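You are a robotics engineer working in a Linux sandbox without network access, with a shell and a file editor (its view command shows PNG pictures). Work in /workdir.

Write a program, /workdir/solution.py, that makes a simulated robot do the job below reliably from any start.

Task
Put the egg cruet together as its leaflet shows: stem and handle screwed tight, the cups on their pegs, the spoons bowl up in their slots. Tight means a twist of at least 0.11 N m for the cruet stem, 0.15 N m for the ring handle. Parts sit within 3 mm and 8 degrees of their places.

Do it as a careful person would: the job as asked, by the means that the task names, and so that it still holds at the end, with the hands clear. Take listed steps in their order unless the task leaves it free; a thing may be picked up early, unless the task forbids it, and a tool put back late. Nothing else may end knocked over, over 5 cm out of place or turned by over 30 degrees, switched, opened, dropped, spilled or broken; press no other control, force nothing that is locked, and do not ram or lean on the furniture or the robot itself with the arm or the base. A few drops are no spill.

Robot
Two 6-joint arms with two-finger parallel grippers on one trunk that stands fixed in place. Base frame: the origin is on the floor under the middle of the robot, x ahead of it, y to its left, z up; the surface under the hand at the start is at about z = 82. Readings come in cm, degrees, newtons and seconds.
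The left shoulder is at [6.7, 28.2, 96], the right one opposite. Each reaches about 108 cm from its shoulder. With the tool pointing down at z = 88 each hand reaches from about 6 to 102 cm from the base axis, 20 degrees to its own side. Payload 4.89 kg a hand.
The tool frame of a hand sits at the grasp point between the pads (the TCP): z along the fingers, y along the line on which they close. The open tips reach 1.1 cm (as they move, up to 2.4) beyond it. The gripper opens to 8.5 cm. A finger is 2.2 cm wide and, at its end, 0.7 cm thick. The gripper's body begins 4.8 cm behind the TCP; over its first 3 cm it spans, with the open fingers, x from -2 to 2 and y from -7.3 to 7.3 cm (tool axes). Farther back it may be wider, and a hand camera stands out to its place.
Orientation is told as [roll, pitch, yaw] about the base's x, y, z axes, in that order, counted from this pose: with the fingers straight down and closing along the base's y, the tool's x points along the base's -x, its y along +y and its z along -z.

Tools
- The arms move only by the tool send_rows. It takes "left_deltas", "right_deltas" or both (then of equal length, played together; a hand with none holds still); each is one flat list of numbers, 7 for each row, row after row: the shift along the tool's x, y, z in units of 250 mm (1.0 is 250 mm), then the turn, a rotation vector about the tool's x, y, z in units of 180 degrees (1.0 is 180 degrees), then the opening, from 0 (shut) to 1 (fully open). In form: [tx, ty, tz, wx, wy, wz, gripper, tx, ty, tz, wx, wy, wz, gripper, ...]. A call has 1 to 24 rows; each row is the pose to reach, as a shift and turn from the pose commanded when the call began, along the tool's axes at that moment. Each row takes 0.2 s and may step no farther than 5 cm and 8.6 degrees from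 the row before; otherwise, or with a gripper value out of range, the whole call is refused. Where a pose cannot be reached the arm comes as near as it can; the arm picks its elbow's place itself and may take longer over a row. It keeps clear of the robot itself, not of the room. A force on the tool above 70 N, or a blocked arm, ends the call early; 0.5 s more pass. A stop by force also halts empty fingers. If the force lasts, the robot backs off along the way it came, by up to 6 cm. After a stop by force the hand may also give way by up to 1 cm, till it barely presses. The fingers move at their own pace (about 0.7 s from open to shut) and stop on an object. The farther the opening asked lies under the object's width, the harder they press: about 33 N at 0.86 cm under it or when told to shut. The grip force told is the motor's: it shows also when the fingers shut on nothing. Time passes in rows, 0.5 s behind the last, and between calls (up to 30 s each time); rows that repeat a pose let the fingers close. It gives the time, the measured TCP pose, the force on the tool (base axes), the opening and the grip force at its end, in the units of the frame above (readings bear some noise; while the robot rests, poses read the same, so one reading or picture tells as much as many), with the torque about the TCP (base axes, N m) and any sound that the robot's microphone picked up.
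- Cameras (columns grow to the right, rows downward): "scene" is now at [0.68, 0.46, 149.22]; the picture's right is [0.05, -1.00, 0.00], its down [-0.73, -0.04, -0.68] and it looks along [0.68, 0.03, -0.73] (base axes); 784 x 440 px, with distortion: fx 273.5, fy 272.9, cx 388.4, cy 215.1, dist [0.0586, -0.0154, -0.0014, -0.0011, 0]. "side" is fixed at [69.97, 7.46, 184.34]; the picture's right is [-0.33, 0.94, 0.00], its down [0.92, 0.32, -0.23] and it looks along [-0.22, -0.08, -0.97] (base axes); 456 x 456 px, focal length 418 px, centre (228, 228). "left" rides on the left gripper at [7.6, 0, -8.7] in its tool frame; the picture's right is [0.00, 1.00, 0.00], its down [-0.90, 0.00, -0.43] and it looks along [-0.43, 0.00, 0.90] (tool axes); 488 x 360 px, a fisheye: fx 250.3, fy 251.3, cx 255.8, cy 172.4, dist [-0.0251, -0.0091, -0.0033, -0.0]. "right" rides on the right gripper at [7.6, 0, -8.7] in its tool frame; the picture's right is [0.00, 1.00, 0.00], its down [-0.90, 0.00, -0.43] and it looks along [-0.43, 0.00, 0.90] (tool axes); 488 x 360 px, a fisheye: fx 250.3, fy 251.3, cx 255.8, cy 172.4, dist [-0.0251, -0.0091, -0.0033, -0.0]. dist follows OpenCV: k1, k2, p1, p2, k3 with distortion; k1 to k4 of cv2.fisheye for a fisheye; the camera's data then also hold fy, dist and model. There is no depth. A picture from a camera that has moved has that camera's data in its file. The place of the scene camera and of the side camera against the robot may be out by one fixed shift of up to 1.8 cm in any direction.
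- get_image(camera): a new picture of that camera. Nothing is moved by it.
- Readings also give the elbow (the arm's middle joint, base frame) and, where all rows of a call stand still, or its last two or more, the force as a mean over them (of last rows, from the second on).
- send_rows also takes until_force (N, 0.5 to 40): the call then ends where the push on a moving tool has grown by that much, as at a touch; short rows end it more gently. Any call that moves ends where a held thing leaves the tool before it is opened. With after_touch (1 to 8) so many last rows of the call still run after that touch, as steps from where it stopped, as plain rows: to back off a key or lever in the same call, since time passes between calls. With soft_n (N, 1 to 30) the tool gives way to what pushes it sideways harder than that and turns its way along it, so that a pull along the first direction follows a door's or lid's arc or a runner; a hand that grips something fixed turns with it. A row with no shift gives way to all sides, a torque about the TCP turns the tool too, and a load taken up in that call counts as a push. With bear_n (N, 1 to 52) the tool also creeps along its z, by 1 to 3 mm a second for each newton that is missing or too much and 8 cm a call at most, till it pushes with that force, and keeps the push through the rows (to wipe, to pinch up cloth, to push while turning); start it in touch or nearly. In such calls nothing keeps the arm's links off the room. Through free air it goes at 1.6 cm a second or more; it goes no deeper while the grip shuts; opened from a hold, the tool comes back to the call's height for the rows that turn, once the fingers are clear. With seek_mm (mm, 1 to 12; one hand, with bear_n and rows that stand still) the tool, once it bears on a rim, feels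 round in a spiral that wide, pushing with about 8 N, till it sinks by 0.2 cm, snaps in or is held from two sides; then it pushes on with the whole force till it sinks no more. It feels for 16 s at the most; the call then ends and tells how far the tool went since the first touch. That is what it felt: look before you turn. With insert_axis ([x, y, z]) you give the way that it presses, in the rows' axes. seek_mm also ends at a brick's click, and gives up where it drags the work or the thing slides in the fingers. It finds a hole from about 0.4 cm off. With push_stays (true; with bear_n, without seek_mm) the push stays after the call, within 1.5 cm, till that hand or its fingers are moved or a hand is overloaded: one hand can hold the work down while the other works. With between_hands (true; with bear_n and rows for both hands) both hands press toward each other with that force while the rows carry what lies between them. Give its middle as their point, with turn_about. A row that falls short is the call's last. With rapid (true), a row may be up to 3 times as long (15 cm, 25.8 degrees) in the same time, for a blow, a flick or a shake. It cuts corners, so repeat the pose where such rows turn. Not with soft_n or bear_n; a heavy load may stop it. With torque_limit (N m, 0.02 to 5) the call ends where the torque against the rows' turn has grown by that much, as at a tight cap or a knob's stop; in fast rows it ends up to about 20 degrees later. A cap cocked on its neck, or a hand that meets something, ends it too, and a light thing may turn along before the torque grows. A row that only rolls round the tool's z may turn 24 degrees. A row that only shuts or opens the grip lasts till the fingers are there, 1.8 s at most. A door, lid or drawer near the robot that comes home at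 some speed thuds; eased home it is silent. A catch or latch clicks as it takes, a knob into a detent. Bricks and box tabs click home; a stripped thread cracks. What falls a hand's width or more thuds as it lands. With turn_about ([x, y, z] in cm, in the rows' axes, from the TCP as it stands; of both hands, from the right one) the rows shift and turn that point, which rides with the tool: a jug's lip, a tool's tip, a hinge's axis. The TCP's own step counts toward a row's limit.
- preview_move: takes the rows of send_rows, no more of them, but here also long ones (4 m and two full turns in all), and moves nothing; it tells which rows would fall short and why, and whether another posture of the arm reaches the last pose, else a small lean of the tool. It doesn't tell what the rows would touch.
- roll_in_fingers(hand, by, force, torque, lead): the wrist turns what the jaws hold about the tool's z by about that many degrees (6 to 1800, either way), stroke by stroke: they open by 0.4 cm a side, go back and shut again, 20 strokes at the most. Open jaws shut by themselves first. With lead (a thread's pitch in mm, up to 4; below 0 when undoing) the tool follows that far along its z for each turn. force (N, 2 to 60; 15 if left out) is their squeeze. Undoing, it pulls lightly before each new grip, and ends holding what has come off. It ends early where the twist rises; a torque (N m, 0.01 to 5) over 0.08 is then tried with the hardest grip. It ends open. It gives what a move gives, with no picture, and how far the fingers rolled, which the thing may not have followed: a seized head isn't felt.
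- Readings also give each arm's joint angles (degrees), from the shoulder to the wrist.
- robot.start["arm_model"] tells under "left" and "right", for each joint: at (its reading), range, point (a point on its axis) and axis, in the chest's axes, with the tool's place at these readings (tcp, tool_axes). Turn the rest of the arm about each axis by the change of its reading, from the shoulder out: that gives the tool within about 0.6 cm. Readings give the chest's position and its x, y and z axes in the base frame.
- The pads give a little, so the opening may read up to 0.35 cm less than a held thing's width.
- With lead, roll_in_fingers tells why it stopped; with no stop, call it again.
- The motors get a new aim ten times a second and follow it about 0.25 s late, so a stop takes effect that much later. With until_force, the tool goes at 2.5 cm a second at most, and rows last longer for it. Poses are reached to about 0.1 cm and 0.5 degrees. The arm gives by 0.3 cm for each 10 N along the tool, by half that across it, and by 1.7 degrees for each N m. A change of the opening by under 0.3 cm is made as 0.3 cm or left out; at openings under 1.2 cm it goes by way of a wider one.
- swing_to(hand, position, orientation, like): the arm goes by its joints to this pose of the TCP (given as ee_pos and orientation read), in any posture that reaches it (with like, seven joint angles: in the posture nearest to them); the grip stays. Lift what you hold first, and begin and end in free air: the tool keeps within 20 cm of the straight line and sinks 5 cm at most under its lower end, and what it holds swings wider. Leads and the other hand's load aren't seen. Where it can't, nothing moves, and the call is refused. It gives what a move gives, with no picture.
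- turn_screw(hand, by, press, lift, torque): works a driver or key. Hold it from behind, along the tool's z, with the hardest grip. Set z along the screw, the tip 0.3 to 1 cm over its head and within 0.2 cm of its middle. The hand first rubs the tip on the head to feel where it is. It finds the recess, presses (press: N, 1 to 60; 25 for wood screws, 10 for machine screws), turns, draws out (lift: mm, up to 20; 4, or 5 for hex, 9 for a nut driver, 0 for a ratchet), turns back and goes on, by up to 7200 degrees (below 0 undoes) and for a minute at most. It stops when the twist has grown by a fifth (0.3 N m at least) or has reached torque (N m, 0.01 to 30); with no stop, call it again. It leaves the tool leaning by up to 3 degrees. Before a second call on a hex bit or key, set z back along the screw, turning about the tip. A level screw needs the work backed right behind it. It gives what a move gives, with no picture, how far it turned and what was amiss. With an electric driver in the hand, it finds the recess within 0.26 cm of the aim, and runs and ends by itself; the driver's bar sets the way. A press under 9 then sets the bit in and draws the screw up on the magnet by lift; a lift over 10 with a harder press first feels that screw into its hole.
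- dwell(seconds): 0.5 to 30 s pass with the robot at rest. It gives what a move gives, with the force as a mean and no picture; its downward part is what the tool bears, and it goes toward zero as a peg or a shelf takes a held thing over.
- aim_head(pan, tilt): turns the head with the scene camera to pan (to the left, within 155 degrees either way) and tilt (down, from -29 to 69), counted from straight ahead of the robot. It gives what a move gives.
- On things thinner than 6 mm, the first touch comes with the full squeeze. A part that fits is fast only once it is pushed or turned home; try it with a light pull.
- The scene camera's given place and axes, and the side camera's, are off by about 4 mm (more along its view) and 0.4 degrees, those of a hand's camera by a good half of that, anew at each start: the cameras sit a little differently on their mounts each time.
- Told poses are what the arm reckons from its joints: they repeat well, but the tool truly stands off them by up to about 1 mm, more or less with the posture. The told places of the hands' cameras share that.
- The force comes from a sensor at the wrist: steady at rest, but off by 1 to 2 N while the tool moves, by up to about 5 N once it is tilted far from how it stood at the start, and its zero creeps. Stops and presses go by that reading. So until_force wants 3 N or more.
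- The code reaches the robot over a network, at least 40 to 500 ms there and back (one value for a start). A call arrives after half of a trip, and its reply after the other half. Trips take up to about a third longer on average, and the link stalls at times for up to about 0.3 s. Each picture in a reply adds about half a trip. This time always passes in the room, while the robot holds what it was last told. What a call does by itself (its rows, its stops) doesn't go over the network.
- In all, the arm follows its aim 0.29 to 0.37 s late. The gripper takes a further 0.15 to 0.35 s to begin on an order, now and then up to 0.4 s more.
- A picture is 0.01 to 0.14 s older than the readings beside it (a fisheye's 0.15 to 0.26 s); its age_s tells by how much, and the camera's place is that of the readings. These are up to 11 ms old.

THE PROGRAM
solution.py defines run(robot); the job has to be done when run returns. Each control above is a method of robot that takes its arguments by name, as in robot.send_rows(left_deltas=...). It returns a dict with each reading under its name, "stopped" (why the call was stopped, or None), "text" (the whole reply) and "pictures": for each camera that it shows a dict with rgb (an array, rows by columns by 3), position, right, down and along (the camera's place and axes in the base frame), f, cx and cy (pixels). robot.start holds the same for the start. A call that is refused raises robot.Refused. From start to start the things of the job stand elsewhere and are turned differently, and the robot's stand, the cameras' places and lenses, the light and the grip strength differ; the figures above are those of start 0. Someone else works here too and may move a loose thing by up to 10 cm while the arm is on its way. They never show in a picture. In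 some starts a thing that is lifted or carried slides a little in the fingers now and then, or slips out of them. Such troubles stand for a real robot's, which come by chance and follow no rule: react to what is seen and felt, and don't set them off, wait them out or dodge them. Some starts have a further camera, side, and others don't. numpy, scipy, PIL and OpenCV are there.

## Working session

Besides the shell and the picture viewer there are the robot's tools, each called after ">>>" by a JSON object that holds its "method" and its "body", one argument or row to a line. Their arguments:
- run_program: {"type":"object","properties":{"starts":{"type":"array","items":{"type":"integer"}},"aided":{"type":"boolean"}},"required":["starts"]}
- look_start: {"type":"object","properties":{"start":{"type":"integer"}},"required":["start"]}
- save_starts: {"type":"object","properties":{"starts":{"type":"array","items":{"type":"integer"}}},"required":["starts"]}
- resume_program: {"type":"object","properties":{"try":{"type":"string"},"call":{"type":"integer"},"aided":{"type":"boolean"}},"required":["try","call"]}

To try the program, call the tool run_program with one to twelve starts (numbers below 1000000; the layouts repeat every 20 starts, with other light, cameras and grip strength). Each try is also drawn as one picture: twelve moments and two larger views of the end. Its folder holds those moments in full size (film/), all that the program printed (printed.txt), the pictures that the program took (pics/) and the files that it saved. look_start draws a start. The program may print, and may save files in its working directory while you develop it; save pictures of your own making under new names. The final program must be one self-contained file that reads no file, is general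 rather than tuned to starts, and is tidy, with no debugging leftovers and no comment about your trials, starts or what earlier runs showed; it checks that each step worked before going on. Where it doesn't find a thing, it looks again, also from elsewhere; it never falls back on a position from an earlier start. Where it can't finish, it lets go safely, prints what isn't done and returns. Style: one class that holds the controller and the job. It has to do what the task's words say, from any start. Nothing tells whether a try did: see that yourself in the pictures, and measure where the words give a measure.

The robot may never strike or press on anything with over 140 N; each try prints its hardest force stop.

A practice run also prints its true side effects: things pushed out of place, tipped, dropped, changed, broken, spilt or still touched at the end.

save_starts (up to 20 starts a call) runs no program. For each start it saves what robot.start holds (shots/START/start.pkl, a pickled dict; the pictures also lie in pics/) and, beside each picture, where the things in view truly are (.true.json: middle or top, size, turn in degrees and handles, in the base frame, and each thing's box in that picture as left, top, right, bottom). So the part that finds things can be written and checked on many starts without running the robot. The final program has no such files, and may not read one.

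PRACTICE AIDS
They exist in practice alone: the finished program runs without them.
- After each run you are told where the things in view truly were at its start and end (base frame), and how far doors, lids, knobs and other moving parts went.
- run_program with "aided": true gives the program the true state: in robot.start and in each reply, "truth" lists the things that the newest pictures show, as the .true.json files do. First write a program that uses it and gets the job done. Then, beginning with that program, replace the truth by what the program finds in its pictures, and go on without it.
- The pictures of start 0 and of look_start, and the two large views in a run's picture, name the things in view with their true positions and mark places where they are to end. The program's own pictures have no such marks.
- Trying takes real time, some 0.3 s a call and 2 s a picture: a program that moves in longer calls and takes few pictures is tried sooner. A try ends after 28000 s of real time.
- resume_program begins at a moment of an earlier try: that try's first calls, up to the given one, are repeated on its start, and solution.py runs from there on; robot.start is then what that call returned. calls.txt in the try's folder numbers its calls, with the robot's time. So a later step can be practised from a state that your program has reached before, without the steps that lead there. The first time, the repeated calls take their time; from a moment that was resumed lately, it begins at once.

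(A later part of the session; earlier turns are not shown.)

```bash
cd /workdir/dev; cat p1_head.py p2_geom.py p3_shape.py
```

```text
"""Puts the egg cruet together: stem, cups, spoon plate, collar, ring handle, spoons.

Lengths are in cm and angles in degrees. Parts are found by fitting their outlines to the pictures of the hand
cameras; a pose is a pair (point, rotation matrix).
"""
from types import SimpleNamespace as Record

import cv2
import numpy as np
from scipy.optimize import least_squares
from scipy.spatial import cKDTree
from scipy.spatial.transform import Rotation

HANDS = ("left", "right")
X, Y, Z = np.eye(3)
DOWN = np.diag([-1.0, 1.0, -1.0])
FULL_WIDTH = 8.5
TABLE = 82.0
SILVER, GILT = 0, 1
SIDE = {"left": 1, "right": -1}
SHOULDER = {hand: np.array([6.0, 42.0 * SIDE[hand], 96.0]) for hand in HANDS}
CAMERA, GAZE = np.array([7.6, 0.0, -8.7]), np.array([-0.43, 0.0, 0.903])
CLOSE = 19.0  # the camera's distance for a close look
RAKE = 4.5  # how far a part is drawn out of a corner
# Where a spoon's tip is tried across its slot; the camera sees the tip's near face, hence the bias toward it.
SLOT_TRIES = 0.12 + np.array([0, 0.08, -0.08, 0, 0.16, -0.16, 0.04, -0.04, 0.24, -0.24, 0.12, -0.12, 0.33, -0.33])

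# Straight edges of the open gripper as its own camera sees them (tool frame, from - to); the other finger mirrors them.
GRIPPER_EDGES = (
    (-1.164, 4.275, 1.186, -1.167, 4.275, -1.838), (0.794, 4.237, 1.137, -0.530, 4.222, 1.136),
    (0.977, 4.882, 1.077, 0.963, 4.319, 1.069), (0.650, 5.727, -1.973, 0.692, 5.692, -0.344),
    (1.550, 3.155, -4.605, 1.606, 2.284, -5.635), (1.680, 3.061, -6.653, 1.657, 4.053, -5.502),
    (-1.262, 6.259, -3.843, -1.341, 6.015, -6.160), (1.104, 7.199, -7.062, 1.148, 7.544, -4.091),
    (0.999, 1.419, -4.776, 0.989, 0.936, -4.769), (0.972, 0.715, -4.783, 0.988, 0.206, -4.930),
    (0.610, 6.646, -3.097, 0.713, 6.111, -2.993))


# ---------------------------------------------------------------- geometry

def unit(v):
    v = np.asarray(v, float)
    return v / (np.linalg.norm(v, axis=-1, keepdims=True) + 1e-12)


def turn(axis, degrees):
    return Rotation.from_rotvec(unit(axis) * np.radians(degrees)).as_matrix()


def pointing(yaw, lean=0.0):
    """The tool pointing down, its fingers leaning ahead by this much."""
    return turn(Z, yaw) @ turn(Y, -lean) @ DOWN


def heading(yaw):
    return np.array([np.cos(np.radians(yaw)), np.sin(np.radians(yaw)), 0.0])


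def bearing(v):
    return np.degrees(np.arctan2(v[1], v[0]))


def wrap(angle, period=360.0):
    return (angle + period / 2) % period - period / 2


def angle_between(a, b):
    return np.degrees(np.arccos(np.clip(unit(a) @ unit(b), -1, 1)))


def aligning(a, b):
    """The smallest rotation that takes direction a to direction b."""
    return turn(np.cross(a, b), angle_between(a, b))


def flat(v):
    return np.array([v[0], v[1], 0.0])


def at_height(v, z):
    return np.array([v[0], v[1], z])


def apart(a, b):
    return float(np.hypot(a[0] - b[0], a[1] - b[1]))


def compose(a, b):
    return a[0] + a[1] @ b[0], a[1] @ b[1]


def inverse(pose):
    return -pose[0] @ pose[1], pose[1].T


def place(pose, points):
    return pose[0] + points @ pose[1].T


def raised(pose, by):
    return pose[0] + by * Z, pose[1]


def backed(pose, by):
    return pose[0] - by * pose[1][:, 2], pose[1]


# ---------------------------------------------------------------- the arms' build

def tip_reach(width):
    """How far the finger tips stand beyond the TCP at this opening."""
    return np.sqrt(5.75 ** 2 - (width / 2 - 0.57) ** 2) - 3.3


def posture(hand, pose):
    """How the arm stands at this tool pose: its reach to spare, pan, roll, and the places of its wrist's joints."""
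    point, axes = pose
    wrist = point - 24.2 * axes[:, 2] - SHOULDER[hand]
    pan = bearing(wrist) + SIDE[hand] * np.degrees(np.arcsin(13.4 / max(np.hypot(*wrist[:2]), 13.4)))
    across = heading(pan + 90)
    link = unit(np.cross(axes[:, 2], across))
    joints = np.array([wrist, wrist - 10.0 * link, wrist - 10.0 * link - across * (wrist @ across)])
    return Record(spare=81.7 - np.linalg.norm(joints[2]), pan=pan, joints=joints + SHOULDER[hand],
                  roll=bearing([-link @ axes[:, 0], -link @ axes[:, 1]]))


def within_reach(hand, pose):
    """The pose, drawn level toward the shoulder where it lies at the end of the arm's reach or beyond."""
    return pose[0] + unit(flat(SHOULDER[hand] - pose[0])) * 1.3 * max(0.0, 1.5 - posture(hand, pose).spare), pose[1]


def lean_and_yaw(hand, pose):
    """The tool's lean as a rotation vector, and its yaw counted so that it follows the wrist's roll."""
    lean = aligning(-Z, pose[1][:, 2])
    pan = posture(hand, pose).pan
    return Rotation.from_matrix(lean).as_rotvec(), pan + wrap(bearing(-lean.T @ pose[1][:, 0]) - pan)


def between(hand, start, end, step, swivel):
    """The poses of a straight move, in steps of at most this length and angle."""
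    (lean0, yaw0), (lean1, yaw1) = lean_and_yaw(hand, start), lean_and_yaw(hand, end)
    turning = np.hypot(np.degrees(np.linalg.norm(lean1 - lean0)), yaw1 - yaw0)
    count = max(1, int(np.ceil(max(np.linalg.norm(end[0] - start[0]) / step, turning / swivel))))
    return [(start[0] + (end[0] - start[0]) * s,
             Rotation.from_rotvec(lean0 + (lean1 - lean0) * s).as_matrix() @ pointing(yaw0 + (yaw1 - yaw0) * s))
            for s in np.arange(1, count + 1) / count]


def gripper_gap(points, width):
    """How near points in the tool's frame come to the gripper at this opening."""
    pad, tip = width / 2, tip_reach(max(width - 1.5, 1.0))
    boxes = np.array([(-1.1, 1.1, pad, pad + 0.9, tip - 1.2, tip), (-1.1, 1.1, pad, pad + 1.15, tip - 2.4, tip - 1.2),
                      (-1.1, 1.1, pad, pad + 1.5, tip - 4.1, tip - 2.4), (-1.85, 1.85, 0.7, pad + 1.4, -8.3, tip - 4.1),
                      (-1.35, 1.35, pad, pad + 3.4, -8.5, tip - 4.0), (-1.35, 1.35, pad, pad / 2 + 5.0, -9.0, tip - 6.0),
                      (-1.35, 1.35, pad, pad / 3 + 6.1, -9.3, tip - 7.6), (-1.8, 1.8, 0, 2.6, -8.5, -4.8),
                      (-3.75, 3.75, 0, 2.0, -20, -7.8), (-2.0, 2.0, 0, 3.75, -20, -7.8), (-3.1, 3.1, 0, 3.1, -20, -7.8),
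                      (0, 10.0, 0, 1.3, -11.3, -8.1)])
    points = np.c_[points[:, 0], np.abs(points[:, 1]), points[:, 2]][:, None]
    return np.linalg.norm(np.clip(points, boxes[:, ::2], boxes[:, 1::2]) - points, axis=2).min(initial=9.0)


# ---------------------------------------------------------------- pictures

def project(view, points):
    """Pixels of points, for a fisheye or a plain lens."""
    x, y, z = np.moveaxis((points - view.position) @ view.axes, -1, 0)
    k = view.dist
    if view.fisheye:
        r = np.hypot(x, y) + 1e-9
        t = np.arctan2(r, z)
        t2 = t * t
        s = t * (1 + t2 * (k[0] + t2 * (k[1] + t2 * (k[2] + t2 * k[3])))) / r
        u, v = x * s, y * s
    else:
        z = np.maximum(z, 1e-3)
        x, y = np.clip(x / z, -2, 2), np.clip(y / z, -2, 2)
        r2 = x * x + y * y
        s = 1 + r2 * (k[0] + r2 * (k[1] + r2 * k[4]))
        u = x * s + 2 * k[2] * x * y + k[3] * (r2 + 2 * x * x)
        v = y * s + k[2] * (r2 + 2 * y * y) + 2 * k[3] * x * y
    return np.stack([u, v], -1) * view.focal + view.centre


def project_edges(view, points, tangents):
    """Pixels of edge points, and the edges' unit normals in the picture."""
    pixels = project(view, points)
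    along = unit(project(view, points + 0.01 * tangents) - pixels)
    return pixels, np.stack([-along[..., 1], along[..., 0]], -1)


def sample(image, pixels):
    """The image at a two-dimensional array of pixels; zero outside it."""
    return cv2.remap(image, pixels.astype(np.float32), None, cv2.INTER_LINEAR)


def edge_field(rgb, blur=0.7, floor=1.5):
    """Edge strength against the local contrast, as a vector at twice the gradient's angle."""
    image = cv2.GaussianBlur(rgb.astype(np.float32), (0, 0), blur)
    gx = cv2.Scharr(image, cv2.CV_32F, 1, 0, scale=1 / 32)
    gy = cv2.Scharr(image, cv2.CV_32F, 0, 1, scale=1 / 32)
    xx, xy, yy = (gx * gx).mean(2), (gx * gy).mean(2), (gy * gy).mean(2)
    energy = xx + yy + 1e-9
    gain = 1 / (np.sqrt(energy) * (np.sqrt(cv2.GaussianBlur(energy, (0, 0), 3.0)) + floor))
    return np.dstack([(xx - yy) * gain, 2 * xy * gain])


def response(field, normals):
    """How strongly samples of an edge field show edges with these normals."""
    nx, ny = normals[..., 0], normals[..., 1]
    return field[..., 0] * (nx * nx - ny * ny) + field[..., 1] * 2 * nx * ny


def metal_tints(rgb):
    """How much each pixel stands out from the wood as a silver glint, and as gilt."""
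    image = cv2.GaussianBlur(rgb.astype(np.float32), (0, 0), 0.8) + 10
    warmth, light = np.log(image[..., 0] / image[..., 2]), image[..., 1]
    wood = (warmth > 0.3) & (light > 50)
    wood_warmth, wood_light = (np.median(np.r_[a[wood], usual]) for a, usual in ((warmth, 0.5), (light, 150)))
    silver = np.clip((0.75 - warmth / wood_warmth) / 0.4, 0, 1) * np.clip((light / wood_light - 0.5) / 0.4, 0, 1)
    glints = cv2.morphologyEx(silver.astype(np.float32), cv2.MORPH_TOPHAT, np.ones((25, 25)))
    return np.dstack([glints, np.clip((warmth - wood_warmth - 0.3) / 0.3, 0, 1)]).astype(np.float32)


def make_view(picture):
    axes = np.array([picture["right"], picture["down"], picture["along"]], float).T
    return Record(rgb=picture["rgb"], position=np.array(picture["position"], float),
                  axes=Rotation.from_matrix(axes).as_matrix(), fisheye=picture.get("model") == "fisheye",
                  focal=np.array([picture["f"], picture.get("fy", picture["f"])]),
                  centre=np.array([picture["cx"], picture["cy"]]), dist=np.array(picture.get("dist", np.zeros(5))),
                  valid=np.ones(picture["rgb"].shape[:2], np.float32), field=edge_field(picture["rgb"]),
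                  tints=metal_tints(picture["rgb"]))


def moved(view, position, axes):
    return Record(**{**vars(view), "position": position, "axes": axes})


def masked(view, valid):
    """The view with only this part of its picture left."""
    return Record(**{**vars(view), "valid": view.valid * valid, "field": view.field * valid[..., None],
                     "tints": view.tints * valid[..., None]})


def calibrate_mount(view):
    """Where a hand camera truly sits, from the open gripper's outline in its picture.

    The view is given in the tool's frame. Returns the view at its true place and the share of the outline that fits.
    """
    points, tangents, sides = [], [], []
    for edge in np.reshape(GRIPPER_EDGES, (-1, 2, 3)):
        for side in (1, -1):
            a, b = edge * [1, side, 1]
            count = int(np.clip(np.linalg.norm(b - a) * 6, 4, 12))
            points += list(np.linspace(a, b, count))
            tangents += [b - a] * count
            sides += [side] * count
    points, tangents, sides = np.array(points), np.array(tangents), np.array(sides)[:, None]
    grey = cv2.GaussianBlur(view.rgb.astype(np.float32).mean(2), (0, 0), 0.8)
    rows = np.arange(len(points))[:, None]

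    def mounted(x):
        return moved(view, view.position + x[:3], view.axes @ Rotation.from_rotvec(x[3:6], degrees=True).as_matrix())

    def outline(x):
        pixels, normals = project_edges(mounted(x), points, tangents)
        return pixels + normals * sides * (x[6] - 1.0), normals * sides

    def misfit(x, seen):
        pixels, normals = outline(x)
        return ((seen - pixels) * normals).sum(1)

    x = np.zeros(7)
    for span, spread in ((24, 6.0), (12, 3.0), (6, 1.5), (3, 0.5), (2, 0.3)):
        pixels, normals = outline(x)
        steps = np.arange(-span - 2, span + 2.01, 0.25)
        inner, before, after = (sample(grey, pixels[:, None] + normals[:, None] * (steps + d)[:, None])
                                for d in (-2.5, -0.75, 0.75))
        rise = after - before
        near = np.clip((rise / (inner + 15)).argmax(1)[:, None] + np.arange(-2, 7), 0, len(steps) - 1)
        peak = near[rows, rise[rows, near].argmax(1)[:, None]]
        near = np.clip(peak + np.arange(-5, 6), 0, len(steps) - 1)
        weight = np.maximum(rise[rows, near] - 0.6 * rise[rows, peak], 0) + 1e-9
        seen = pixels + normals * ((weight * steps[near]).sum(1) / weight.sum(1))[:, None]
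        good = rise[rows, peak][:, 0] > 12
        x = least_squares(lambda x: np.r_[misfit(x, seen)[good], x * spread], x, f_scale=spread,
                          loss="soft_l1" if spread > 1 else "cauchy").x
    return mounted(x), float(np.mean(good & (np.abs(misfit(x, seen)) < 0.6)))


def gripper_boxes(width):
    """The gripper at this opening as convex bodies, each given by its corners in the tool's frame."""
    pad, tip = width / 2, tip_reach(width)
    knuckle = tip - 4.7
    shapes = [(1.1, [(pad, tip), (pad + 0.7, tip), (pad + 1.5, tip - 3.8), (pad, tip - 3.8)]),
              (1.85, [(pad + 0.1, knuckle + 0.6), (pad + 1.4, knuckle + 0.6), (2.0, -8.3), (0.7, -7.3)]),
              (1.35, [(pad + 1.0, knuckle + 0.7), (pad + 3.3, knuckle + 0.5), (pad + 3.4, knuckle - 1.0),
                      (pad / 3 + 5.6, -8.5), (3.0, -8.5)])]
    bodies = [np.array([(x, side * y, z) for x in (-half, half) for y, z in corners])
              for half, corners in shapes for side in (1, -1)]
    return bodies + [np.array([(x, y, z) for x in (-1.8, 1.8) for y in (-2.6, 2.6) for z in (-4.8, -8.5)])]


def open_area(view, width):
    """The part of a hand camera's picture (the view in the tool's frame) that shows the room."""
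    hidden = np.zeros(view.rgb.shape[:2], np.uint8)
    for corners in gripper_boxes(width):
        edges = np.linspace(corners[:, None], corners[None], 5).reshape(-1, 3)
        cv2.fillConvexPoly(hidden, cv2.convexHull(np.round(project(view, edges)).astype(np.int32)), 1)
    v, u = np.indices(hidden.shape)
    hidden[np.hypot(u - view.centre[0], v - view.centre[1]) > 0.97 * view.focal[0]] = 1
    return 1.0 - cv2.dilate(hidden, np.ones((5, 5))).astype(np.float32)


# ---------------------------------------------------------------- shapes and their outlines

def circle(radius, count):
    a = np.linspace(0, 2 * np.pi, count, endpoint=False)
    return radius * np.c_[np.cos(a), np.sin(a), 0 * a], np.c_[-np.sin(a), np.cos(a), 0 * a]


def joined(corners):
    corners = np.array(corners, float)
    return list(zip(corners[:-1], corners[1:]))


def strokes(lines, step):
    """Points and tangents along straight lines, each given by its two ends."""
    points, tangents = [], []
    for a, b in np.array(lines, float):
        count = max(1, int(round(np.linalg.norm(b - a) / step)))
        points += [a + (b - a) * (i + 0.5) / count for i in range(count)]
        tangents += [unit(b - a)] * count
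    return np.array(points), np.array(tangents)


def lathe(profile, rims=(), at=(0, 0, 0), axes=np.eye(3), step=0.15, grain=0.025):
    """A turned body. Its profile (radius, height) runs from below, round the outside, to the top.

    Rims are the numbers of the profile's corners that show as edges from any side.
    """
    profile = np.array(profile, float)
    low = profile[:, 1].min()
    solid = np.zeros((int(np.ptp(profile[:, 1]) / grain) + 2, int(profile[:, 0].max() / grain) + 2), np.uint8)
    cv2.fillPoly(solid, [np.round((profile - [0, low]) / grain).astype(np.int32)], 1)
    solid = cv2.erode(np.pad(solid, 1), np.ones((3, 3)))[1:-1, 1:-1]
    slopes = unit(np.diff(profile, axis=0))
    hoops = []
    for i, (radius, height) in enumerate(profile[1:-1], 1):
        before, after = slopes[i - 1], slopes[i]
        if i in rims or before[0] * after[1] > before[1] * after[0]:
            out, tangents = circle(1.0, int(np.clip(2 * np.pi * radius / step, 12, 120)))
            faces = [(out * dz - Z * dr) * (i not in rims) for dr, dz in (before, after)]
            hoops.append(np.stack([out * radius + Z * height, tangents, *faces]))
    points, tangents = strokes(joined(np.insert(profile, 1, 0, axis=1)), step)
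    rising = np.abs(tangents[:, 2]) > 0.1
    skin = np.vstack([circle(radius, int(16 * radius) + 1)[0] + Z * height
                      for radius, height in [*profile, *strokes(joined(profile), 0.5)[0]]])
    return Record(at=np.array(at, float), axes=axes, solid=solid, low=low, grain=grain, hoops=np.hstack(hoops),
                  flank=(points[rising], tangents[rising]), skin=at + skin @ axes.T)


def shape(bodies=(), lines=(), step=0.15, metal=SILVER, patch=None):
    """A part's look, from turned bodies and sharp straight edges.

    Its skin is a cloud of points on it; its patch are the points that have the colour of its metal.
    """
    lines = strokes(lines, step) if len(lines) else None
    skin = np.vstack([body.skin for body in bodies] or [lines[0]])
    skin = skin[np.unique(np.round(skin / 0.3), axis=0, return_index=True)[1]]
    return Record(bodies=bodies, lines=lines, skin=skin, metal=metal, patch=skin if patch is None else patch)


def outline(look, eye):
    """Points and tangents of the edges that an eye at this place in the part's frame sees."""
    found = [look.lines] if look.lines else []
    for body in look.bodies:
        sight = (eye - body.at) @ body.axes
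        points, tangents, before, after = body.hoops
        edge = ((sight - points) * before).sum(1) * ((sight - points) * after).sum(1) <= 0
        edges = [(points[edge], tangents[edge])]
        points, slopes = body.flank
        cos = (points[:, 0] + slopes[:, 0] / slopes[:, 2] * (sight[2] - points[:, 2])) / (np.hypot(*sight[:2]) + 1e-9)
        points, slopes, cos = (a[np.abs(cos) < 0.8] for a in (points, slopes, cos))
        for side in (1, -1):
            a = np.radians(bearing(sight)) + side * np.arccos(cos)
            out = np.c_[np.cos(a), np.sin(a), 0 * a]
            edges.append((out * points[:, :1] + Z * points[:, 2:], out * slopes[:, :1] + Z * slopes[:, 2:]))
        found += [(body.at + points @ body.axes.T, tangents @ body.axes.T) for points, tangents in edges]
    points, tangents = (np.vstack(a) for a in zip(*found))
    rays = unit(eye - points)
    probes = points[:, None] + rays[:, None] * np.geomspace(0.08, 9.0, 40)[:, None]
    seen = np.abs((rays * tangents).sum(1)) < 0.93
    for body in look.bodies:
        q = (probes - body.at) @ body.axes
        cell = np.stack([np.maximum(np.hypot(q[..., 0], q[..., 1]), 2 * body.grain), q[..., 2] - body.low], -1)
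        seen &= ~sample(body.solid, cell / body.grain).any(1)
    return points[seen], tangents[seen]


def shift(direction, reach):
    """A freedom for fit: a shift of up to this far."""
    return np.r_[unit(direction) * reach, 0, 0, 0]


def swing(axis, degrees, about=(0, 0, 0)):
    """A freedom for fit: a turn of up to this much, about a point given from the pose's own."""
    w = unit(axis) * np.radians(degrees)
    return np.r_[-np.cross(w, about), w]


def match(views, part, pose):
    """How well each view shows the part's outline at this pose, and the share of the outline that it could show.

    The outline is judged by its weaker directions, so that a straight edge of something else counts for little.
    """
    scores, shares = [], []
    for view in views:
        points, tangents = outline(part, (view.position - pose[0]) @ pose[1])
        pixels, normals = project_edges(view, place(pose, points), tangents @ pose[1].T)
        seen = sample(view.valid, pixels[None])[0]
        strength = np.clip(response(sample(view.field, pixels[None])[0], normals), -0.2, 1.2)
        direction = (np.arctan2(normals[:, 1], normals[:, 0]) % np.pi * 4 / np.pi).astype(int) % 4
        means = np.bincount(direction, strength, 4) / (np.bincount(direction, seen, 4) + 2)
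        scores.append(np.sort(means)[:3].mean())
        shares.append(seen.mean())
    return np.array(scores), np.array(shares)


def sheen(views, part, pose):
    """How much of the part's place has the colour of its metal."""
    pixels = [project(view, place(pose, part.patch))[None] for view in views]
    return (sum(sample(view.tints, at)[..., part.metal].sum() for view, at in zip(views, pixels))
            / (sum(sample(view.valid, at).sum() for view, at in zip(views, pixels)) + 0.2 * len(part.patch)))


def verdict(views, part, pose):
    scores, shares = match(views, part, pose)
    return float(scores @ shares / max(shares.sum(), 0.4 * len(views)))


def fit(views, part, pose, freedoms, scales=(1.0, 0.3, 0.1)):
    """The pose within these freedoms at which the part's outline best meets the views' edges, and its score."""
    point, axes = pose
    freedoms = np.array(freedoms)
    dice = np.random.default_rng(0)
    for scale in scales:
        pixels, normals, slopes = [], [], []
        for view in views:
            points, tangents = outline(part, (view.position - point) @ axes)
            arms = points @ axes.T
            pixel, normal = project_edges(view, point + arms, tangents @ axes.T)
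            steps = freedoms[:, None, :3] + np.cross(freedoms[:, None, 3:], arms)
            pixels.append(pixel)
            normals.append(normal)
            slopes.append(((project(view, point + arms + 0.01 * steps) - pixel) * normal).sum(-1) * 100 * scale)
        slopes = np.hstack(slopes)
        span = np.clip(np.abs(slopes).sum(0).max(), 2.0, 45.0)
        offsets = np.linspace(-span, span, 2 * int(min(4 * span, 50)) + 1)
        table = np.vstack([response(sample(view.field, pixel[:, None] + normal[:, None] * offsets[:, None]), normal[:, None])
                           for view, pixel, normal in zip(views, pixels, normals)])
        table = np.maximum(table, -0.2).astype(np.float32)
        rows = np.arange(len(table), dtype=np.float32)
        best, spread = np.zeros(len(freedoms)), np.full(len(freedoms), 0.6)
        for count in (150 * len(freedoms), 120, 80, 60, 60):
            trials = np.clip(best + spread * dice.standard_normal((count, len(freedoms))), -1, 1)
            trials[0] = best
            columns = (trials @ slopes + span) / (offsets[1] - offsets[0])
            worth = sample(table, np.stack([columns, np.broadcast_to(rows, columns.shape)], -1)).sum(1)
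            elite = trials[np.argsort(-worth)[:8]]
            best, spread = elite[0], np.maximum(np.sqrt(((elite - elite[0]) ** 2).mean(0)), 0.3 * spread)
        step = best * scale @ freedoms
        point, axes = point + step[:3], Rotation.from_rotvec(step[3:]).as_matrix() @ axes
    return (point, axes), verdict(views, part, (point, axes))


def plan_maps(views, middle, half, grain=0.15):
    """Returns a function that gives, for a height, the views' edges laid on that level plane and averaged."""
    xs, ys = (middle[i] + np.arange(-half[i], half[i], grain) for i in (0, 1))
    cache = {}

    def level(z):
        if z not in cache:
            grid = np.stack(np.broadcast_arrays(xs[None], ys[:, None], z), -1)
            total, weights = 0.0, 0.3
            for view in views:
                pixels = project(view, grid)
                weight = cv2.erode(sample(view.valid, pixels), np.ones((3, 3))) * unit(view.position - grid)[..., 2] ** 2
                layers = np.dstack([edge_field(sample(view.rgb, pixels), 0.8, 2.0), sample(view.tints, pixels)])
                total = total + layers * weight[..., None]
                weights = weights + weight
            cache[z] = cv2.split(cv2.GaussianBlur((total / weights[..., None]).astype(np.float32), (0, 0), 0.7))
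        return cache[z]

    return Record(level=level, xs=xs, ys=ys, grain=grain, barred=np.zeros((len(ys), len(xs)), bool))


def search(maps, part, rests, count, gap, colour=0.0):
    """The likeliest poses of a part, among these ways to rest (height, rotation), at least a gap apart.

    Its metal's colour counts this much beside its edges.
    """
    def gathered(layer, points, weights):
        cells = np.round(points[:, :2] / maps.grain).astype(int)
        size = np.abs(cells).max()
        kernel = np.zeros((2 * size + 1,) * 2, np.float32)
        np.add.at(kernel, (cells[:, 1] + size, cells[:, 0] + size), weights)
        return cv2.filter2D(layer, -1, kernel, borderType=cv2.BORDER_CONSTANT)

    best = np.full((len(maps.ys), len(maps.xs)), -9.0, np.float32)
    which, centres = np.zeros(best.shape, int), []
    for index, (z, axes) in enumerate(rests):
        centres.append(flat(axes @ part.skin.mean(0)))
        points, tangents = (a @ axes.T for a in outline(part, (40 * Z + 0.01 * X) @ axes))
        points = points - centres[-1]
        points, tangents = points[np.abs(tangents[:, 2]) < 0.5], unit(tangents[np.abs(tangents[:, 2]) < 0.5, :2])
        levels = np.round((points[:, 2] + z) / 0.6) * 0.6
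        lengthwise = np.abs(tangents @ unit(axes[:2, 0])) > 0.7
        totals = np.zeros((2, *best.shape), np.float32)
        for total, group in zip(totals, (lengthwise, ~lengthwise)):
            for height in np.unique(levels[group]):
                here = group & (levels == height)
                tx, ty = tangents[here].T
                for channel, weights in enumerate((ty * ty - tx * tx, -2 * tx * ty)):
                    total += gathered(maps.level(round(height, 1))[channel], points[here], weights / (group.sum() + 3))
        total = 0.8 * totals.min(0) + 0.2 * totals.max(0)
        patch = part.patch @ axes.T - centres[-1]
        levels = np.round((patch[:, 2] + z) / 0.6) * 0.6
        for height in np.unique(levels) if colour else ():
            total += gathered(maps.level(round(height, 1))[2 + part.metal], patch[levels == height], colour / len(patch))
        which[total > best] = index
        best = np.maximum(best, total)
    best[maps.barred] = -9.0
    poses = []
    for _ in range(count):
        j, i = np.unravel_index(best.argmax(), best.shape)
        z, axes = rests[which[j, i]]
        poses.append(([maps.xs[i], maps.ys[j], z] - centres[which[j, i]], axes))
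        cv2.circle(best, (int(i), int(j)), int(gap / maps.grain), -9.0, -1)
    return poses
```

```bash
cd /workdir/dev; cat p4_parts.py p5_arm.py
```

```text
# ---------------------------------------------------------------- the parts

BOARD_HEIGHT, BASE_HEIGHT, RACK_HEIGHT, PEG_CIRCLE, SLOT_CIRCLE = 0.95, 1.4, 1.6, 6.8, 3.8

BASE_DISC = shape([lathe([(0, -0.05), (9.0, 0), (0, 0)], [1])])
BASE_PINS = shape([lathe([(0, 0), (2.0, 0), (1.0, 1.2), (0.3, 1.2), (0.3, 2.3), (0, 2.3)], [1, 2, 4])]
                  + [lathe([(0, 0), (0.4, 0), (0.4, 1.0), (0, 1.0)], [1, 2], PEG_CIRCLE * heading(yaw))
                     for yaw in range(0, 360, 60)])
BASE = shape(BASE_DISC.bodies + BASE_PINS.bodies)


def pinch(height, bite, width, opening, spins=range(0, 360, 15)):
    """A way to grip a part: at this height on its axis, the finger tips this far beyond, the hand at these spins."""
    return Record(height=height, bite=bite, width=width, opening=opening, spins=spins)


def kind(name, look, pinches, seat, entry, count=1, period=0, tilts=(0, 90), guard=0.12, pegged=False, twist=0.0):
    """A kind of part; its frame has the origin at its foot and z along its axis.

    Its seat lies this high over the base's top, and it slides onto it by entry. It looks the same after a turn by period
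    (0: round), comes to rest at these tilts, and the finger tips stay guard above its foot. Pegged parts wait sunk into
    a holder; a twist (N m) is what it is screwed to.
    """
    return Record(name=name, look=look, pinches=pinches, seat=seat, entry=entry, count=count, period=period, tilts=tilts,
                  guard=guard, pegged=pegged, twist=twist, middle=Z * look.skin[:, 2].max() / 2)


STEM = kind("stem", shape([lathe(
    [(0, 0), (1.0, 0), (1.0, 0.7), (0.7, 1.3), (0.7, 3.0), (1.05, 3.5), (1.05, 6.2), (0.75, 6.7), (1.05, 7.25), (1.05, 7.5),
     (0.275, 7.5), (0.275, 11.5), (0, 11.5)], [9, 11])]),
    [pinch(5.4, 0.7, 2.08, 3.7)], seat=1.5, entry=0.8, pegged=True, twist=0.27)
CUP = kind("cup", shape([lathe(
    [(0, 0), (1.55, 0), (1.55, 0.1), (0.7, 0.5), (0.7, 1.4), (1.1, 1.55), (1.6, 2.1), (1.95, 2.9), (2.06, 3.7), (2.06, 5.2),
     (1.94, 5.2), (1.94, 3.7), (1.8, 2.9), (1.4, 2.2), (0, 1.8)], [9, 10], step=0.2)]),
    [pinch(4.0, 1.8, 4.1, 5.6)], seat=0.0, entry=1.0, count=6, tilts=(0, 83, 50, 180), guard=1.15)
PLATE = kind("plate", shape(
    [lathe([(0, 0), (4.78, 0), (4.78, 0.35), (1.2, 0.35), (1.2, 1.6), (0.33, 1.6), (0.33, 0)], [2, 3, 4, 5], step=0.25)],
    [line for yaw in range(0, 360, 60) for line in joined(
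        [turn(Z, yaw) @ [SLOT_CIRCLE + 0.2 * a, 0.45 * b, 0.35] for a, b in ((1, 1), (-1, 1), (-1, -1), (1, -1), (1, 1))])],
    step=0.12), [pinch(1.2, 0.7, 2.37, 3.9)], seat=8.7, entry=4.0, period=60, tilts=(0, 15), guard=0.5)
COLLAR = kind("collar", shape([lathe(
    [(0.4, 0), (0.83, 0), (1.03, 0.18), (1.03, 1.22), (0.83, 1.4), (0.4, 1.4), (0.4, 0)], [5], step=0.1)], metal=GILT),
    [pinch(0.8, 0.6, 2.04, 3.5)], seat=10.3, entry=2.4, guard=0.2)
HANDLE = kind("handle", shape([
    lathe([(0, 0), (0.9, 0), (0.9, 1.25), (0.6, 1.9), (0, 1.9)], [1], step=0.08),
    lathe([(1.61 + 0.35 * np.cos(a), 0.35 * np.sin(a)) for a in np.radians(range(0, 391, 30))], at=(0, 0, 3.78), axes=turn(X, 90), step=0.2)]),
    [pinch(4.8, 1.7, 0.74, 2.6, (0, 180)), pinch(3.8, 1.1, 3.88, 5.5, (90, 270))],
    seat=12.1, entry=0.6, period=180, tilts=(0, 97), pegged=True, twist=0.21)
SPOON_EDGES = np.array([line for side in (1, -1) for line in joined(
    [(side * x, 0, z) for x, z in [(0.14, 0), (0.33, 0.55), (0.33, 6.6), (0.68, 6.6), (0.68, 7.05)]])
    + joined([(side * np.sin(a), 0, 8.45 + 1.54 * np.cos(a)) for a in np.linspace(0, 2.5, 12)])])
SPOON_BOWL = np.array([(x, 0, z) for x in (-0.45, 0, 0.45) for z in (7.9, 8.45, 9.0)])
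SPOON = kind("spoon", shape(lines=SPOON_EDGES, metal=GILT, patch=SPOON_BOWL), [pinch(8.45, 1.15, 1.97, 2.8, (90, 270))],
             seat=2.5, entry=6.55, count=6, period=180, pegged=True)
STEPS = (STEM, CUP, PLATE, COLLAR, HANDLE, SPOON)


def middle(kind, pose):
    return place(pose, kind.middle)


def standing(pose):
    return pose[1][2, 2] > 0.97


def tipped(yaw, tilt):
    return turn(Z, yaw) @ turn(X, tilt)


def resting(kind, spot, axes):
    """The pose of a part that rests with its middle over a spot of a level surface."""
    return spot - flat(axes @ kind.middle) - Z * (kind.look.skin @ axes[2]).min(), axes


def locate_base(views, look, near):
    """The base's pose near this one, turned from it by half a peg's pitch at most; None if the views do not show it."""
    if len(views) < 2:
        return None
    disc = search(plan_maps(views, near[0], (15, 15)), BASE_DISC, [(near[0][2], np.eye(3))], 1, 6)[0]
    point = fit(views, BASE_DISC, disc, [shift(X, 0.5), shift(Y, 0.5), shift(Z, 0.5)])[0][0]
    found = [fit(views, look, (point, near[1] @ turn(Z, yaw)), [swing(Z, 5)], (1,)) for yaw in range(-25, 30, 10)]
    found += [fit(views, look, near, [shift(X, 0.5), shift(Y, 0.5), swing(Z, 5)], (1.0, 0.3))]
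    pose, score = fit(views, look, max(found, key=lambda candidate: candidate[1])[0],
                      [shift(X, 0.2), shift(Y, 0.2), shift(Z, 0.3), swing(Z, 2)])
    return (at_height(pose[0], TABLE + BASE_HEIGHT), pose[1]) if score > 0.3 else None


def refine(views, kind, pose, reach, scales=(1.0, 0.3, 0.1)):
    """Fits a part to views, within about this far of a pose. Returns the pose and its score."""
    freedoms = [shift(X, reach), shift(Y, reach), shift(Z, min(reach, 0.15))]
    about, angle = pose[1] @ kind.middle, min(20.0, np.degrees(reach / kind.middle[2]))
    if abs(pose[1][2, 2]) > 0.99:
        return fit(views, kind.look, pose, freedoms + [swing(Z, 15 * reach)] * bool(kind.period), scales)
    freedoms += [swing(Z, angle, about)]
    pose = fit(views, kind.look, pose, freedoms, scales[:2])[0]
    freedoms += [swing(np.cross(Z, pose[1][:, 2]), angle, about)] + [swing(pose[1][:, 2], 40 * reach)] * bool(kind.period)
    return fit(views, kind.look, pose, freedoms, scales[1:])


def settle(views, kind, pose):
    """The best fit of a lying part near a pose, from starts that are turned, shifted and rolled."""
    point, (yaw, tilt) = middle(kind, pose), (bearing(pose[1][:, 2]) + 90, angle_between(pose[1][:, 2], Z))
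    starts = [(yaw + off, tilt, 0, ahead) for off in (-25, 0, 25, 180) for ahead in (-1.2, 0, 1.2)]
    starts += [(yaw, 90, roll, 0) for roll in (-40, -28, -16, 16, 28, 40) if kind.period]
    poses = [pose]
    for yaw, tilt, roll, ahead in starts:
        axes = tipped(yaw, tilt) @ turn(Z, roll)
        poses.append(refine(views, kind, (point + ahead * flat(axes[:, 2]) - axes @ kind.middle, axes), 0.7, (1.0, 0.3))[0])
    return refine(views, kind, max(poses, key=lambda pose: likeness(views, kind, pose)), 0.4)[0]


def without(views, clouds):
    """The views with these things, given as points on them, left out."""
    left = []
    for view in views:
        valid = np.ones_like(view.valid)
        for cloud in clouds:
            ahead = cloud[(cloud - view.position) @ view.axes[:, 2] > 1.0]
            if len(ahead):
                cv2.fillConvexPoly(valid, cv2.convexHull(np.round(project(view, ahead)).astype(np.int32)), 0)
        left.append(masked(view, cv2.erode(valid, np.ones((3, 3)))))
    return left


def colour_weight(kind, tilt):
    """How much a part's colour counts beside its edges: gilt is rare here, and lying parts show weak edges."""
    return 0.5 if kind.look.metal == GILT or tilt > 20 else 0.0


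def likeness(views, kind, pose):
    colour = colour_weight(kind, angle_between(pose[1][:, 2], Z))
    return verdict(views, kind.look, pose) + colour * min(sheen(views, kind.look, pose), 0.4)


def candidates(views, maps, kind, tilt, heights, count):
    """Likely poses of a part that rests at this tilt and one of these heights."""
    if tilt % 180:
        yaws = np.linspace(0, 360, int(max(24, 9 * kind.middle[2])), endpoint=False)
    else:
        yaws = np.linspace(0, kind.period, 12 if kind.period else 1, endpoint=False)
    found = []
    for height in heights:
        rests = [resting(kind, Z * (TABLE + height), tipped(yaw, tilt)) for yaw in yaws]
        for pose in search(maps, kind.look, [(point[2], axes) for point, axes in rests], count,
                           1.0 if tilt else 2.0, colour_weight(kind, tilt)):
            found.append(refine(views, kind, pose, 0.5, (1.0, 0.3))[0])
    found.sort(key=lambda pose: -likeness(views, kind, pose))
    settled = []
    for pose in found if tilt % 180 else ():
        if len(settled) < 3 and all(apart(middle(kind, pose), middle(kind, other)) > 1.0 for other in settled):
            settled.append(settle(views, kind, pose))
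    return settled + found


def rack_round(first, last):
    """Points on the rack whose outermost spoons hang here: its rail, its two posts and the two pegs in front of it."""
    length = apart(first, last)
    xs = np.linspace(-3.1, length + 3.1, 66)
    points = [(x, y, z) for x in xs for y in np.linspace(-1.5, 1.5, 8)
              for z in (np.arange(-0.4, 6.7, 0.5) if x in xs[[0, 3, -4, -1]] else (6.2, 6.6))]
    pegs = [circle(0.25, 5)[0] + (length / 2 + x, 9.5, z) for x in (0.5, 11.0) for z in (-0.4, 0.15)]
    return place((first, turn(Z, bearing(last - first))), np.vstack([points, *pegs]))


# ---------------------------------------------------------------- holding parts

def hold_of(kind, pose, grasp):
    """The tool's pose in the frame of a part that rests at this pose.

    Where the finger tips would strike what it rests on, the part is taken nearer to the pads' lowest corner.
    """
    up, pinch = pose[1][2], grasp.pinch
    spin = grasp.spin if standing(pose) else grasp.spin + wrap(bearing(up) - grasp.spin, 180)
    axes = pointing(spin, grasp.lean)
    sideways, _, deep = np.abs(up @ axes) + 1e-6
    spare = pinch.height * up[2] - (kind.look.skin @ up).min() - kind.guard
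    margin = min(1.1, max(spare / 2, spare - pinch.bite * deep) / sideways)
    bite = min(pinch.bite, (spare - margin * sideways) / deep)
    contact = np.array([np.sign(up @ axes[:, 0]) * (margin - 1.1), 0, tip_reach(pinch.width) - bite])
    return Z * pinch.height - axes @ contact, axes


def grasps(kind, pose, steepest):
    """The ways to take a part with the fingers closing level and the tool leaning by at most this much."""
    found = []
    for pinch in kind.pinches:
        for spin in pinch.spins:
            if standing(pose) or abs(wrap(bearing(pose[1][2]) - spin, 180)) < (40 if kind.period else 7.6):
                for lean in range(-180, 180, 10):
                    grasp = Record(pinch=pinch, spin=spin, lean=lean)
                    grasp.hold = hold_of(kind, pose, grasp)
                    grasp.slant = angle_between(pose[1] @ grasp.hold[1][:, 2], -Z)
                    found += [grasp] * bool(grasp.slant <= steepest)
    return sorted(found, key=lambda grasp: grasp.slant)


def stand_off(kind, hold):
    """How far the tool has to go back from this hold till the finger tips are well clear of the part."""
    return 3.9 - place(inverse(hold), kind.look.skin)[:, 2].min()


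def lowest_tip(pose, width):
    return place(pose, np.array([(x, 0, tip_reach(width)) for x in (-1.1, 1.1)]))[:, 2].min()


class Setback(Exception):
    """A step did not go as planned; the job can go on after a new look."""


class Cruet:
    def __init__(self, robot):
        self.robot = robot
        self.state = dict(robot.start)
        self.opening = dict.fromkeys(HANDS, FULL_WIDTH)
        self.aim = {hand: self.pose(hand) for hand in HANDS}
        self.told, self.mount, self.base = {}, {}, {}
        self.busy = None
        self.bench = None
        self.fixtures = {}
        self.parts = []
        self.held = None
        self.lost = []
        self.tried = []

    # ------------------------------------------------------------ moving

    def call(self, control, **arguments):
        try:
            reply = getattr(self.robot, control)(**arguments)
        except self.robot.Refused as refusal:
            raise Setback(f"{control} was refused: {refusal}") from refusal
        self.state.update(reply)
        return reply

    def reading(self, hand, name):
        return np.array(self.state[f"{hand}_{name}"], float)

    def pose(self, hand):
        turned = Rotation.from_euler("xyz", self.reading(hand, "orientation"), degrees=True)
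        return self.reading(hand, "ee_pos"), turned.as_matrix() @ DOWN

    def play(self, hand, poses, **options):
        """Sends poses as rows and keeps track of the pose commanded. Tells whether one of the given stops ended them."""
        point, axes = self.aim[hand]
        rows = [[*((p - point) @ axes / 25), *(Rotation.from_matrix(axes.T @ a).as_rotvec() / np.pi),
                 self.opening[hand] / FULL_WIDTH] for p, a in poses]
        stopped = self.call("send_rows", **{hand + "_deltas": np.ravel(rows).tolist()}, **options)["stopped"]
        aim, reached = poses[-1], self.pose(hand)
        if "bear_n" in options or "on the row's line" in (stopped or ""):
            way = axes[:, 2] if "bear_n" in options else unit(aim[0] - [(point,), *poses][-2][0])
            aim = aim[0] + way * ((reached[0] - aim[0]) @ way), aim[1]
        astray = np.linalg.norm(reached[0] - aim[0]) > 0.8 or not np.allclose(reached[1], aim[1], atol=0.06)
        self.aim[hand] = reached if astray or (stopped and "on the row's line" not in stopped) else aim
        if stopped and (not options or "left the tool" in stopped):
            raise Setback(stopped)
        return bool(stopped)

    def move(self, hand, *goals, step=4.5, swivel=7.5, **options):
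        """Goes straight from goal to goal. Tells whether one of the given stops ended the move."""
        poses = [self.aim[hand]]
        for goal in goals:
            poses += between(hand, poses[-1], goal, step, swivel) + [goal] * (not options)
        return any(self.play(hand, poses[first:first + 24], **options) for first in range(1, len(poses), 24))

    def steer(self, hand, goal, tip, within):
        """Brings a point that rides with the tool right over its place. The joints stick, so each correction is a hop."""
        point, axes = goal
        hop = 0.8 * Z + 0.4 * heading(posture(hand, goal).pan + 90)
        self.move(hand, goal, step=1.0)
        for _ in range(3):
            error = flat(place(goal, tip) - place(self.pose(hand), tip))
            if np.linalg.norm(error) < within:
                return
            point = point + 0.8 * error
            self.play(hand, [(point + hop, axes)] * 2 + [(point + 0.4 * Z, axes)] + [(point, axes)] * 2)

    def grip(self, hand, width):
        self.opening[hand] = width
        self.play(hand, [self.aim[hand]])
        return float(self.reading(hand, "gripper_width"))

    def room(self, without=None):
        """All that stands in the way, as points."""
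        clouds = [place(part.pose, part.kind.look.skin) for part in self.parts if part is not without]
        return cKDTree(np.vstack([self.fence(), *self.fixtures.values(), *clouds]))

    def fence(self):
        """The bounds of the work place: the bench is taken behind the parts and beyond the board."""
        if self.bench is None:
            return np.zeros((1, 3))
        known = np.vstack([np.zeros((1, 3))] + [place(compose(inverse(self.bench), part.pose), part.kind.look.skin)
                                                for part in self.parts])
        wall = []
        for y in np.arange(-60.0, 60.0):
            x = max(9.5, known[np.abs(known[:, 1] - y) < 7, 0].max(initial=0) + 0.6)
            wall += [(x + (0.5 * z if z > 9 else 0), y, z) for z in range(30)]
        return place(self.bench, np.array(wall + [(x, y, 5) for x in range(-16, 10) for y in range(45, 60)]))

    def clearance(self, room, hand, pose, width, load=None):
        """How near the hand, its wrist and its load (points in the tool's frame) come to anything."""
        arm = posture(hand, pose)
        if not (0.7 < arm.spare < 64 and abs(arm.roll) < 168 and -58 < arm.pan * SIDE[hand] < 80 and arm.joints[1, 0] > 14):
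            return -1.0
        near = room.data[room.query_ball_point(backed(pose, 8)[0], 14)]
        gaps = [gripper_gap(place(inverse(pose), near), width), room.query(arm.joints)[0].min() - 7.0,
                arm.joints[:, 2].min() - 8.0 - TABLE, place(pose, CAMERA)[2] - 4.0 - TABLE]
        if load is not None:
            load = place(pose, load)
            gaps += [room.query(load, distance_upper_bound=3.0)[0].min(), load[:, 2].min() - TABLE - 0.9]
        return min(gaps)

    def ways(self, hand, start, goal):
        """Ways between two poses, as their corners: straight, over things or round their front."""
        yield [start, goal]
        for out, into in ((0, 0), (7, 0), (0, 7), (7, 7)):
            ends = backed(start, out), backed(goal, into)
            for rise in (0, 2.5, 5, 8, 12, 17, 23):
                height = max(point[2] for point, _ in ends) + rise
                tops = [within_reach(hand, (at_height(point, height), axes)) for point, axes in ends]
                yield [start, ends[0], *tops, ends[1], goal]
                if self.bench is not None:
                    ahead = self.bench[1][:, 0]
                    front = [(point - ahead * max((point - self.bench[0]) @ ahead + 19, 0), axes) for point, axes in tops]
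                    yield [start, ends[0], tops[0], *front, tops[1], ends[1], goal]

    def route(self, hand, goal, room, width, load=None):
        """The corners of a short and clear way to a goal, or None."""
        start = self.aim[hand]
        least = min(1.0, *(self.clearance(room, hand, pose, width, load) - 0.1 for pose in (start, goal)))
        best, best_cost, gaps = None, np.inf, {}
        for way in self.ways(hand, start, goal):
            legs = [(a, b) for a, b in zip(way, way[1:])
                    if np.linalg.norm(a[0] - b[0]) > 0.2 or not np.allclose(a[1], b[1], atol=0.01)] or [(start, goal)]
            cost = sum(np.linalg.norm(a[0] - b[0]) + 3 for a, b in legs)
            for pose in (pose for a, b in legs for pose in between(hand, a, b, 1.5, 8.0)):
                if cost >= best_cost:
                    break
                key = np.round(np.r_[pose[0], 30 * pose[1].ravel()], 1).tobytes()
                if key not in gaps:
                    gaps[key] = self.clearance(room, hand, pose, width, load)
                gap = gaps[key]
                cost += 8 * max(0.0, 2.0 - gap) + 150 * max(0.0, least - gap) if gap >= min(least, 0.25) else np.inf
            if cost < best_cost:
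                best, best_cost = [b for a, b in legs], cost
        return best

    def travel(self, hand, goal, opening=None, held=None, hold=None):
        """Goes to a goal by a clear way, with the fingers going to this opening or with a part in this hold."""
        if self.busy != hand:
            other = HANDS[1 - HANDS.index(hand)]
            self.busy = other
            self.park(other)
            self.busy = hand
        width = max(float(self.reading(hand, "gripper_width")), opening or 0.0)
        load = place(inverse(hold), held.kind.look.skin[::3]) if held else None
        way = self.route(hand, goal, self.room(held), width, load)
        if way is None:
            raise Setback(f"no clear way for the {hand} hand")
        self.opening[hand] = opening or self.opening[hand]
        self.move(hand, *way)
        if np.linalg.norm(self.pose(hand)[0] - goal[0]) > 1.0:
            raise Setback(f"the {hand} hand fell short")

    def park(self, hand):
        self.travel(hand, (SHOULDER[hand] + [36, 18 * SIDE[hand], 16], pointing(0)))

    # ------------------------------------------------------------ looking

    def look(self, hand):
        """A picture of a hand's camera, at the camera's true place, with the gripper left out."""
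        view = make_view(self.call("get_image", camera=hand)["pictures"][hand])
        point, axes = self.pose(hand)
        told = self.told.setdefault(hand, compose(inverse((point, axes)), (view.position, view.axes)))
        tool = point, view.axes @ told[1].T
        if hand not in self.mount or self.mount[hand].share < 0.7:
            self.calibrate(hand, moved(view, *told))
        mount = self.mount[hand]
        view = moved(view, *compose(tool, (mount.position, mount.axes)))
        return masked(view, open_area(mount, float(self.reading(hand, "gripper_width"))))

    def calibrate(self, hand, view):
        if self.reading(hand, "gripper_width") > FULL_WIDTH - 0.1:
            mount, mount.share = calibrate_mount(view)
            if hand not in self.mount or mount.share > self.mount[hand].share:
                self.mount[hand] = mount

    def observe(self, hand, spot, distance, yaws, opening=FULL_WIDTH):
        """Pictures of a spot from about this far, from those of these sides that the hand can get to."""
        room, views = self.room(), []
        for yaw in yaws:
            for lean, extra in ((0, 0), (0, 4), (12, 0), (12, 4), (0, 8), (25, 4), (12, 9), (25, 10), (35, 8)):
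                axes = pointing(yaw, lean)
                pose = spot - axes @ (CAMERA + (distance + extra) * GAZE), axes
                if posture(hand, pose).spare > 1.5 and self.clearance(room, hand, pose, opening) > 2.0:
                    self.travel(hand, pose, opening)
                    views.append(self.look(hand))
                    break
        return views

    def find_base(self):
        """Finds the base with the head's camera, then measures it with each hand."""
        pan, tilt = self.state["head pan, tilt"]
        for aside in (0, 20, -20, 45, -45):
            if aside:
                self.call("aim_head", pan=pan + aside, tilt=tilt)
            scene = make_view(self.call("get_image", camera="scene")["pictures"]["scene"])
            maps = plan_maps([scene], (68, 0), (42, 65), 0.3)
            found = [fit([scene], BASE_DISC, pose, [shift(X, 0.6), shift(Y, 0.6)], (1.0, 0.3))
                     for pose in search(maps, BASE_DISC, [(TABLE + BASE_HEIGHT, np.eye(3))], 3, 6)]
            (point, _), score = max(found, key=lambda candidate: candidate[1])
            if score > 0.3 and all(self.measure_base(hand, point) for hand in ("right", "left")):
                return
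        raise Setback("the base is not to be seen")

    def measure_base(self, hand, near):
        self.observe(hand, at_height(near - 22 * X, TABLE), 30, [0])
        pose = locate_base(self.observe(hand, near, 26, [-60, 0, 60]), BASE, (near, np.eye(3)))
        if pose:
            self.base[hand] = pose
            self.fixtures["base"] = place(pose, BASE.skin)
            self.bench = at_height(pose[0], TABLE), turn(Z, wrap(bearing(pose[1][:, 0]) - 30, 60))
        return bool(pose)
```

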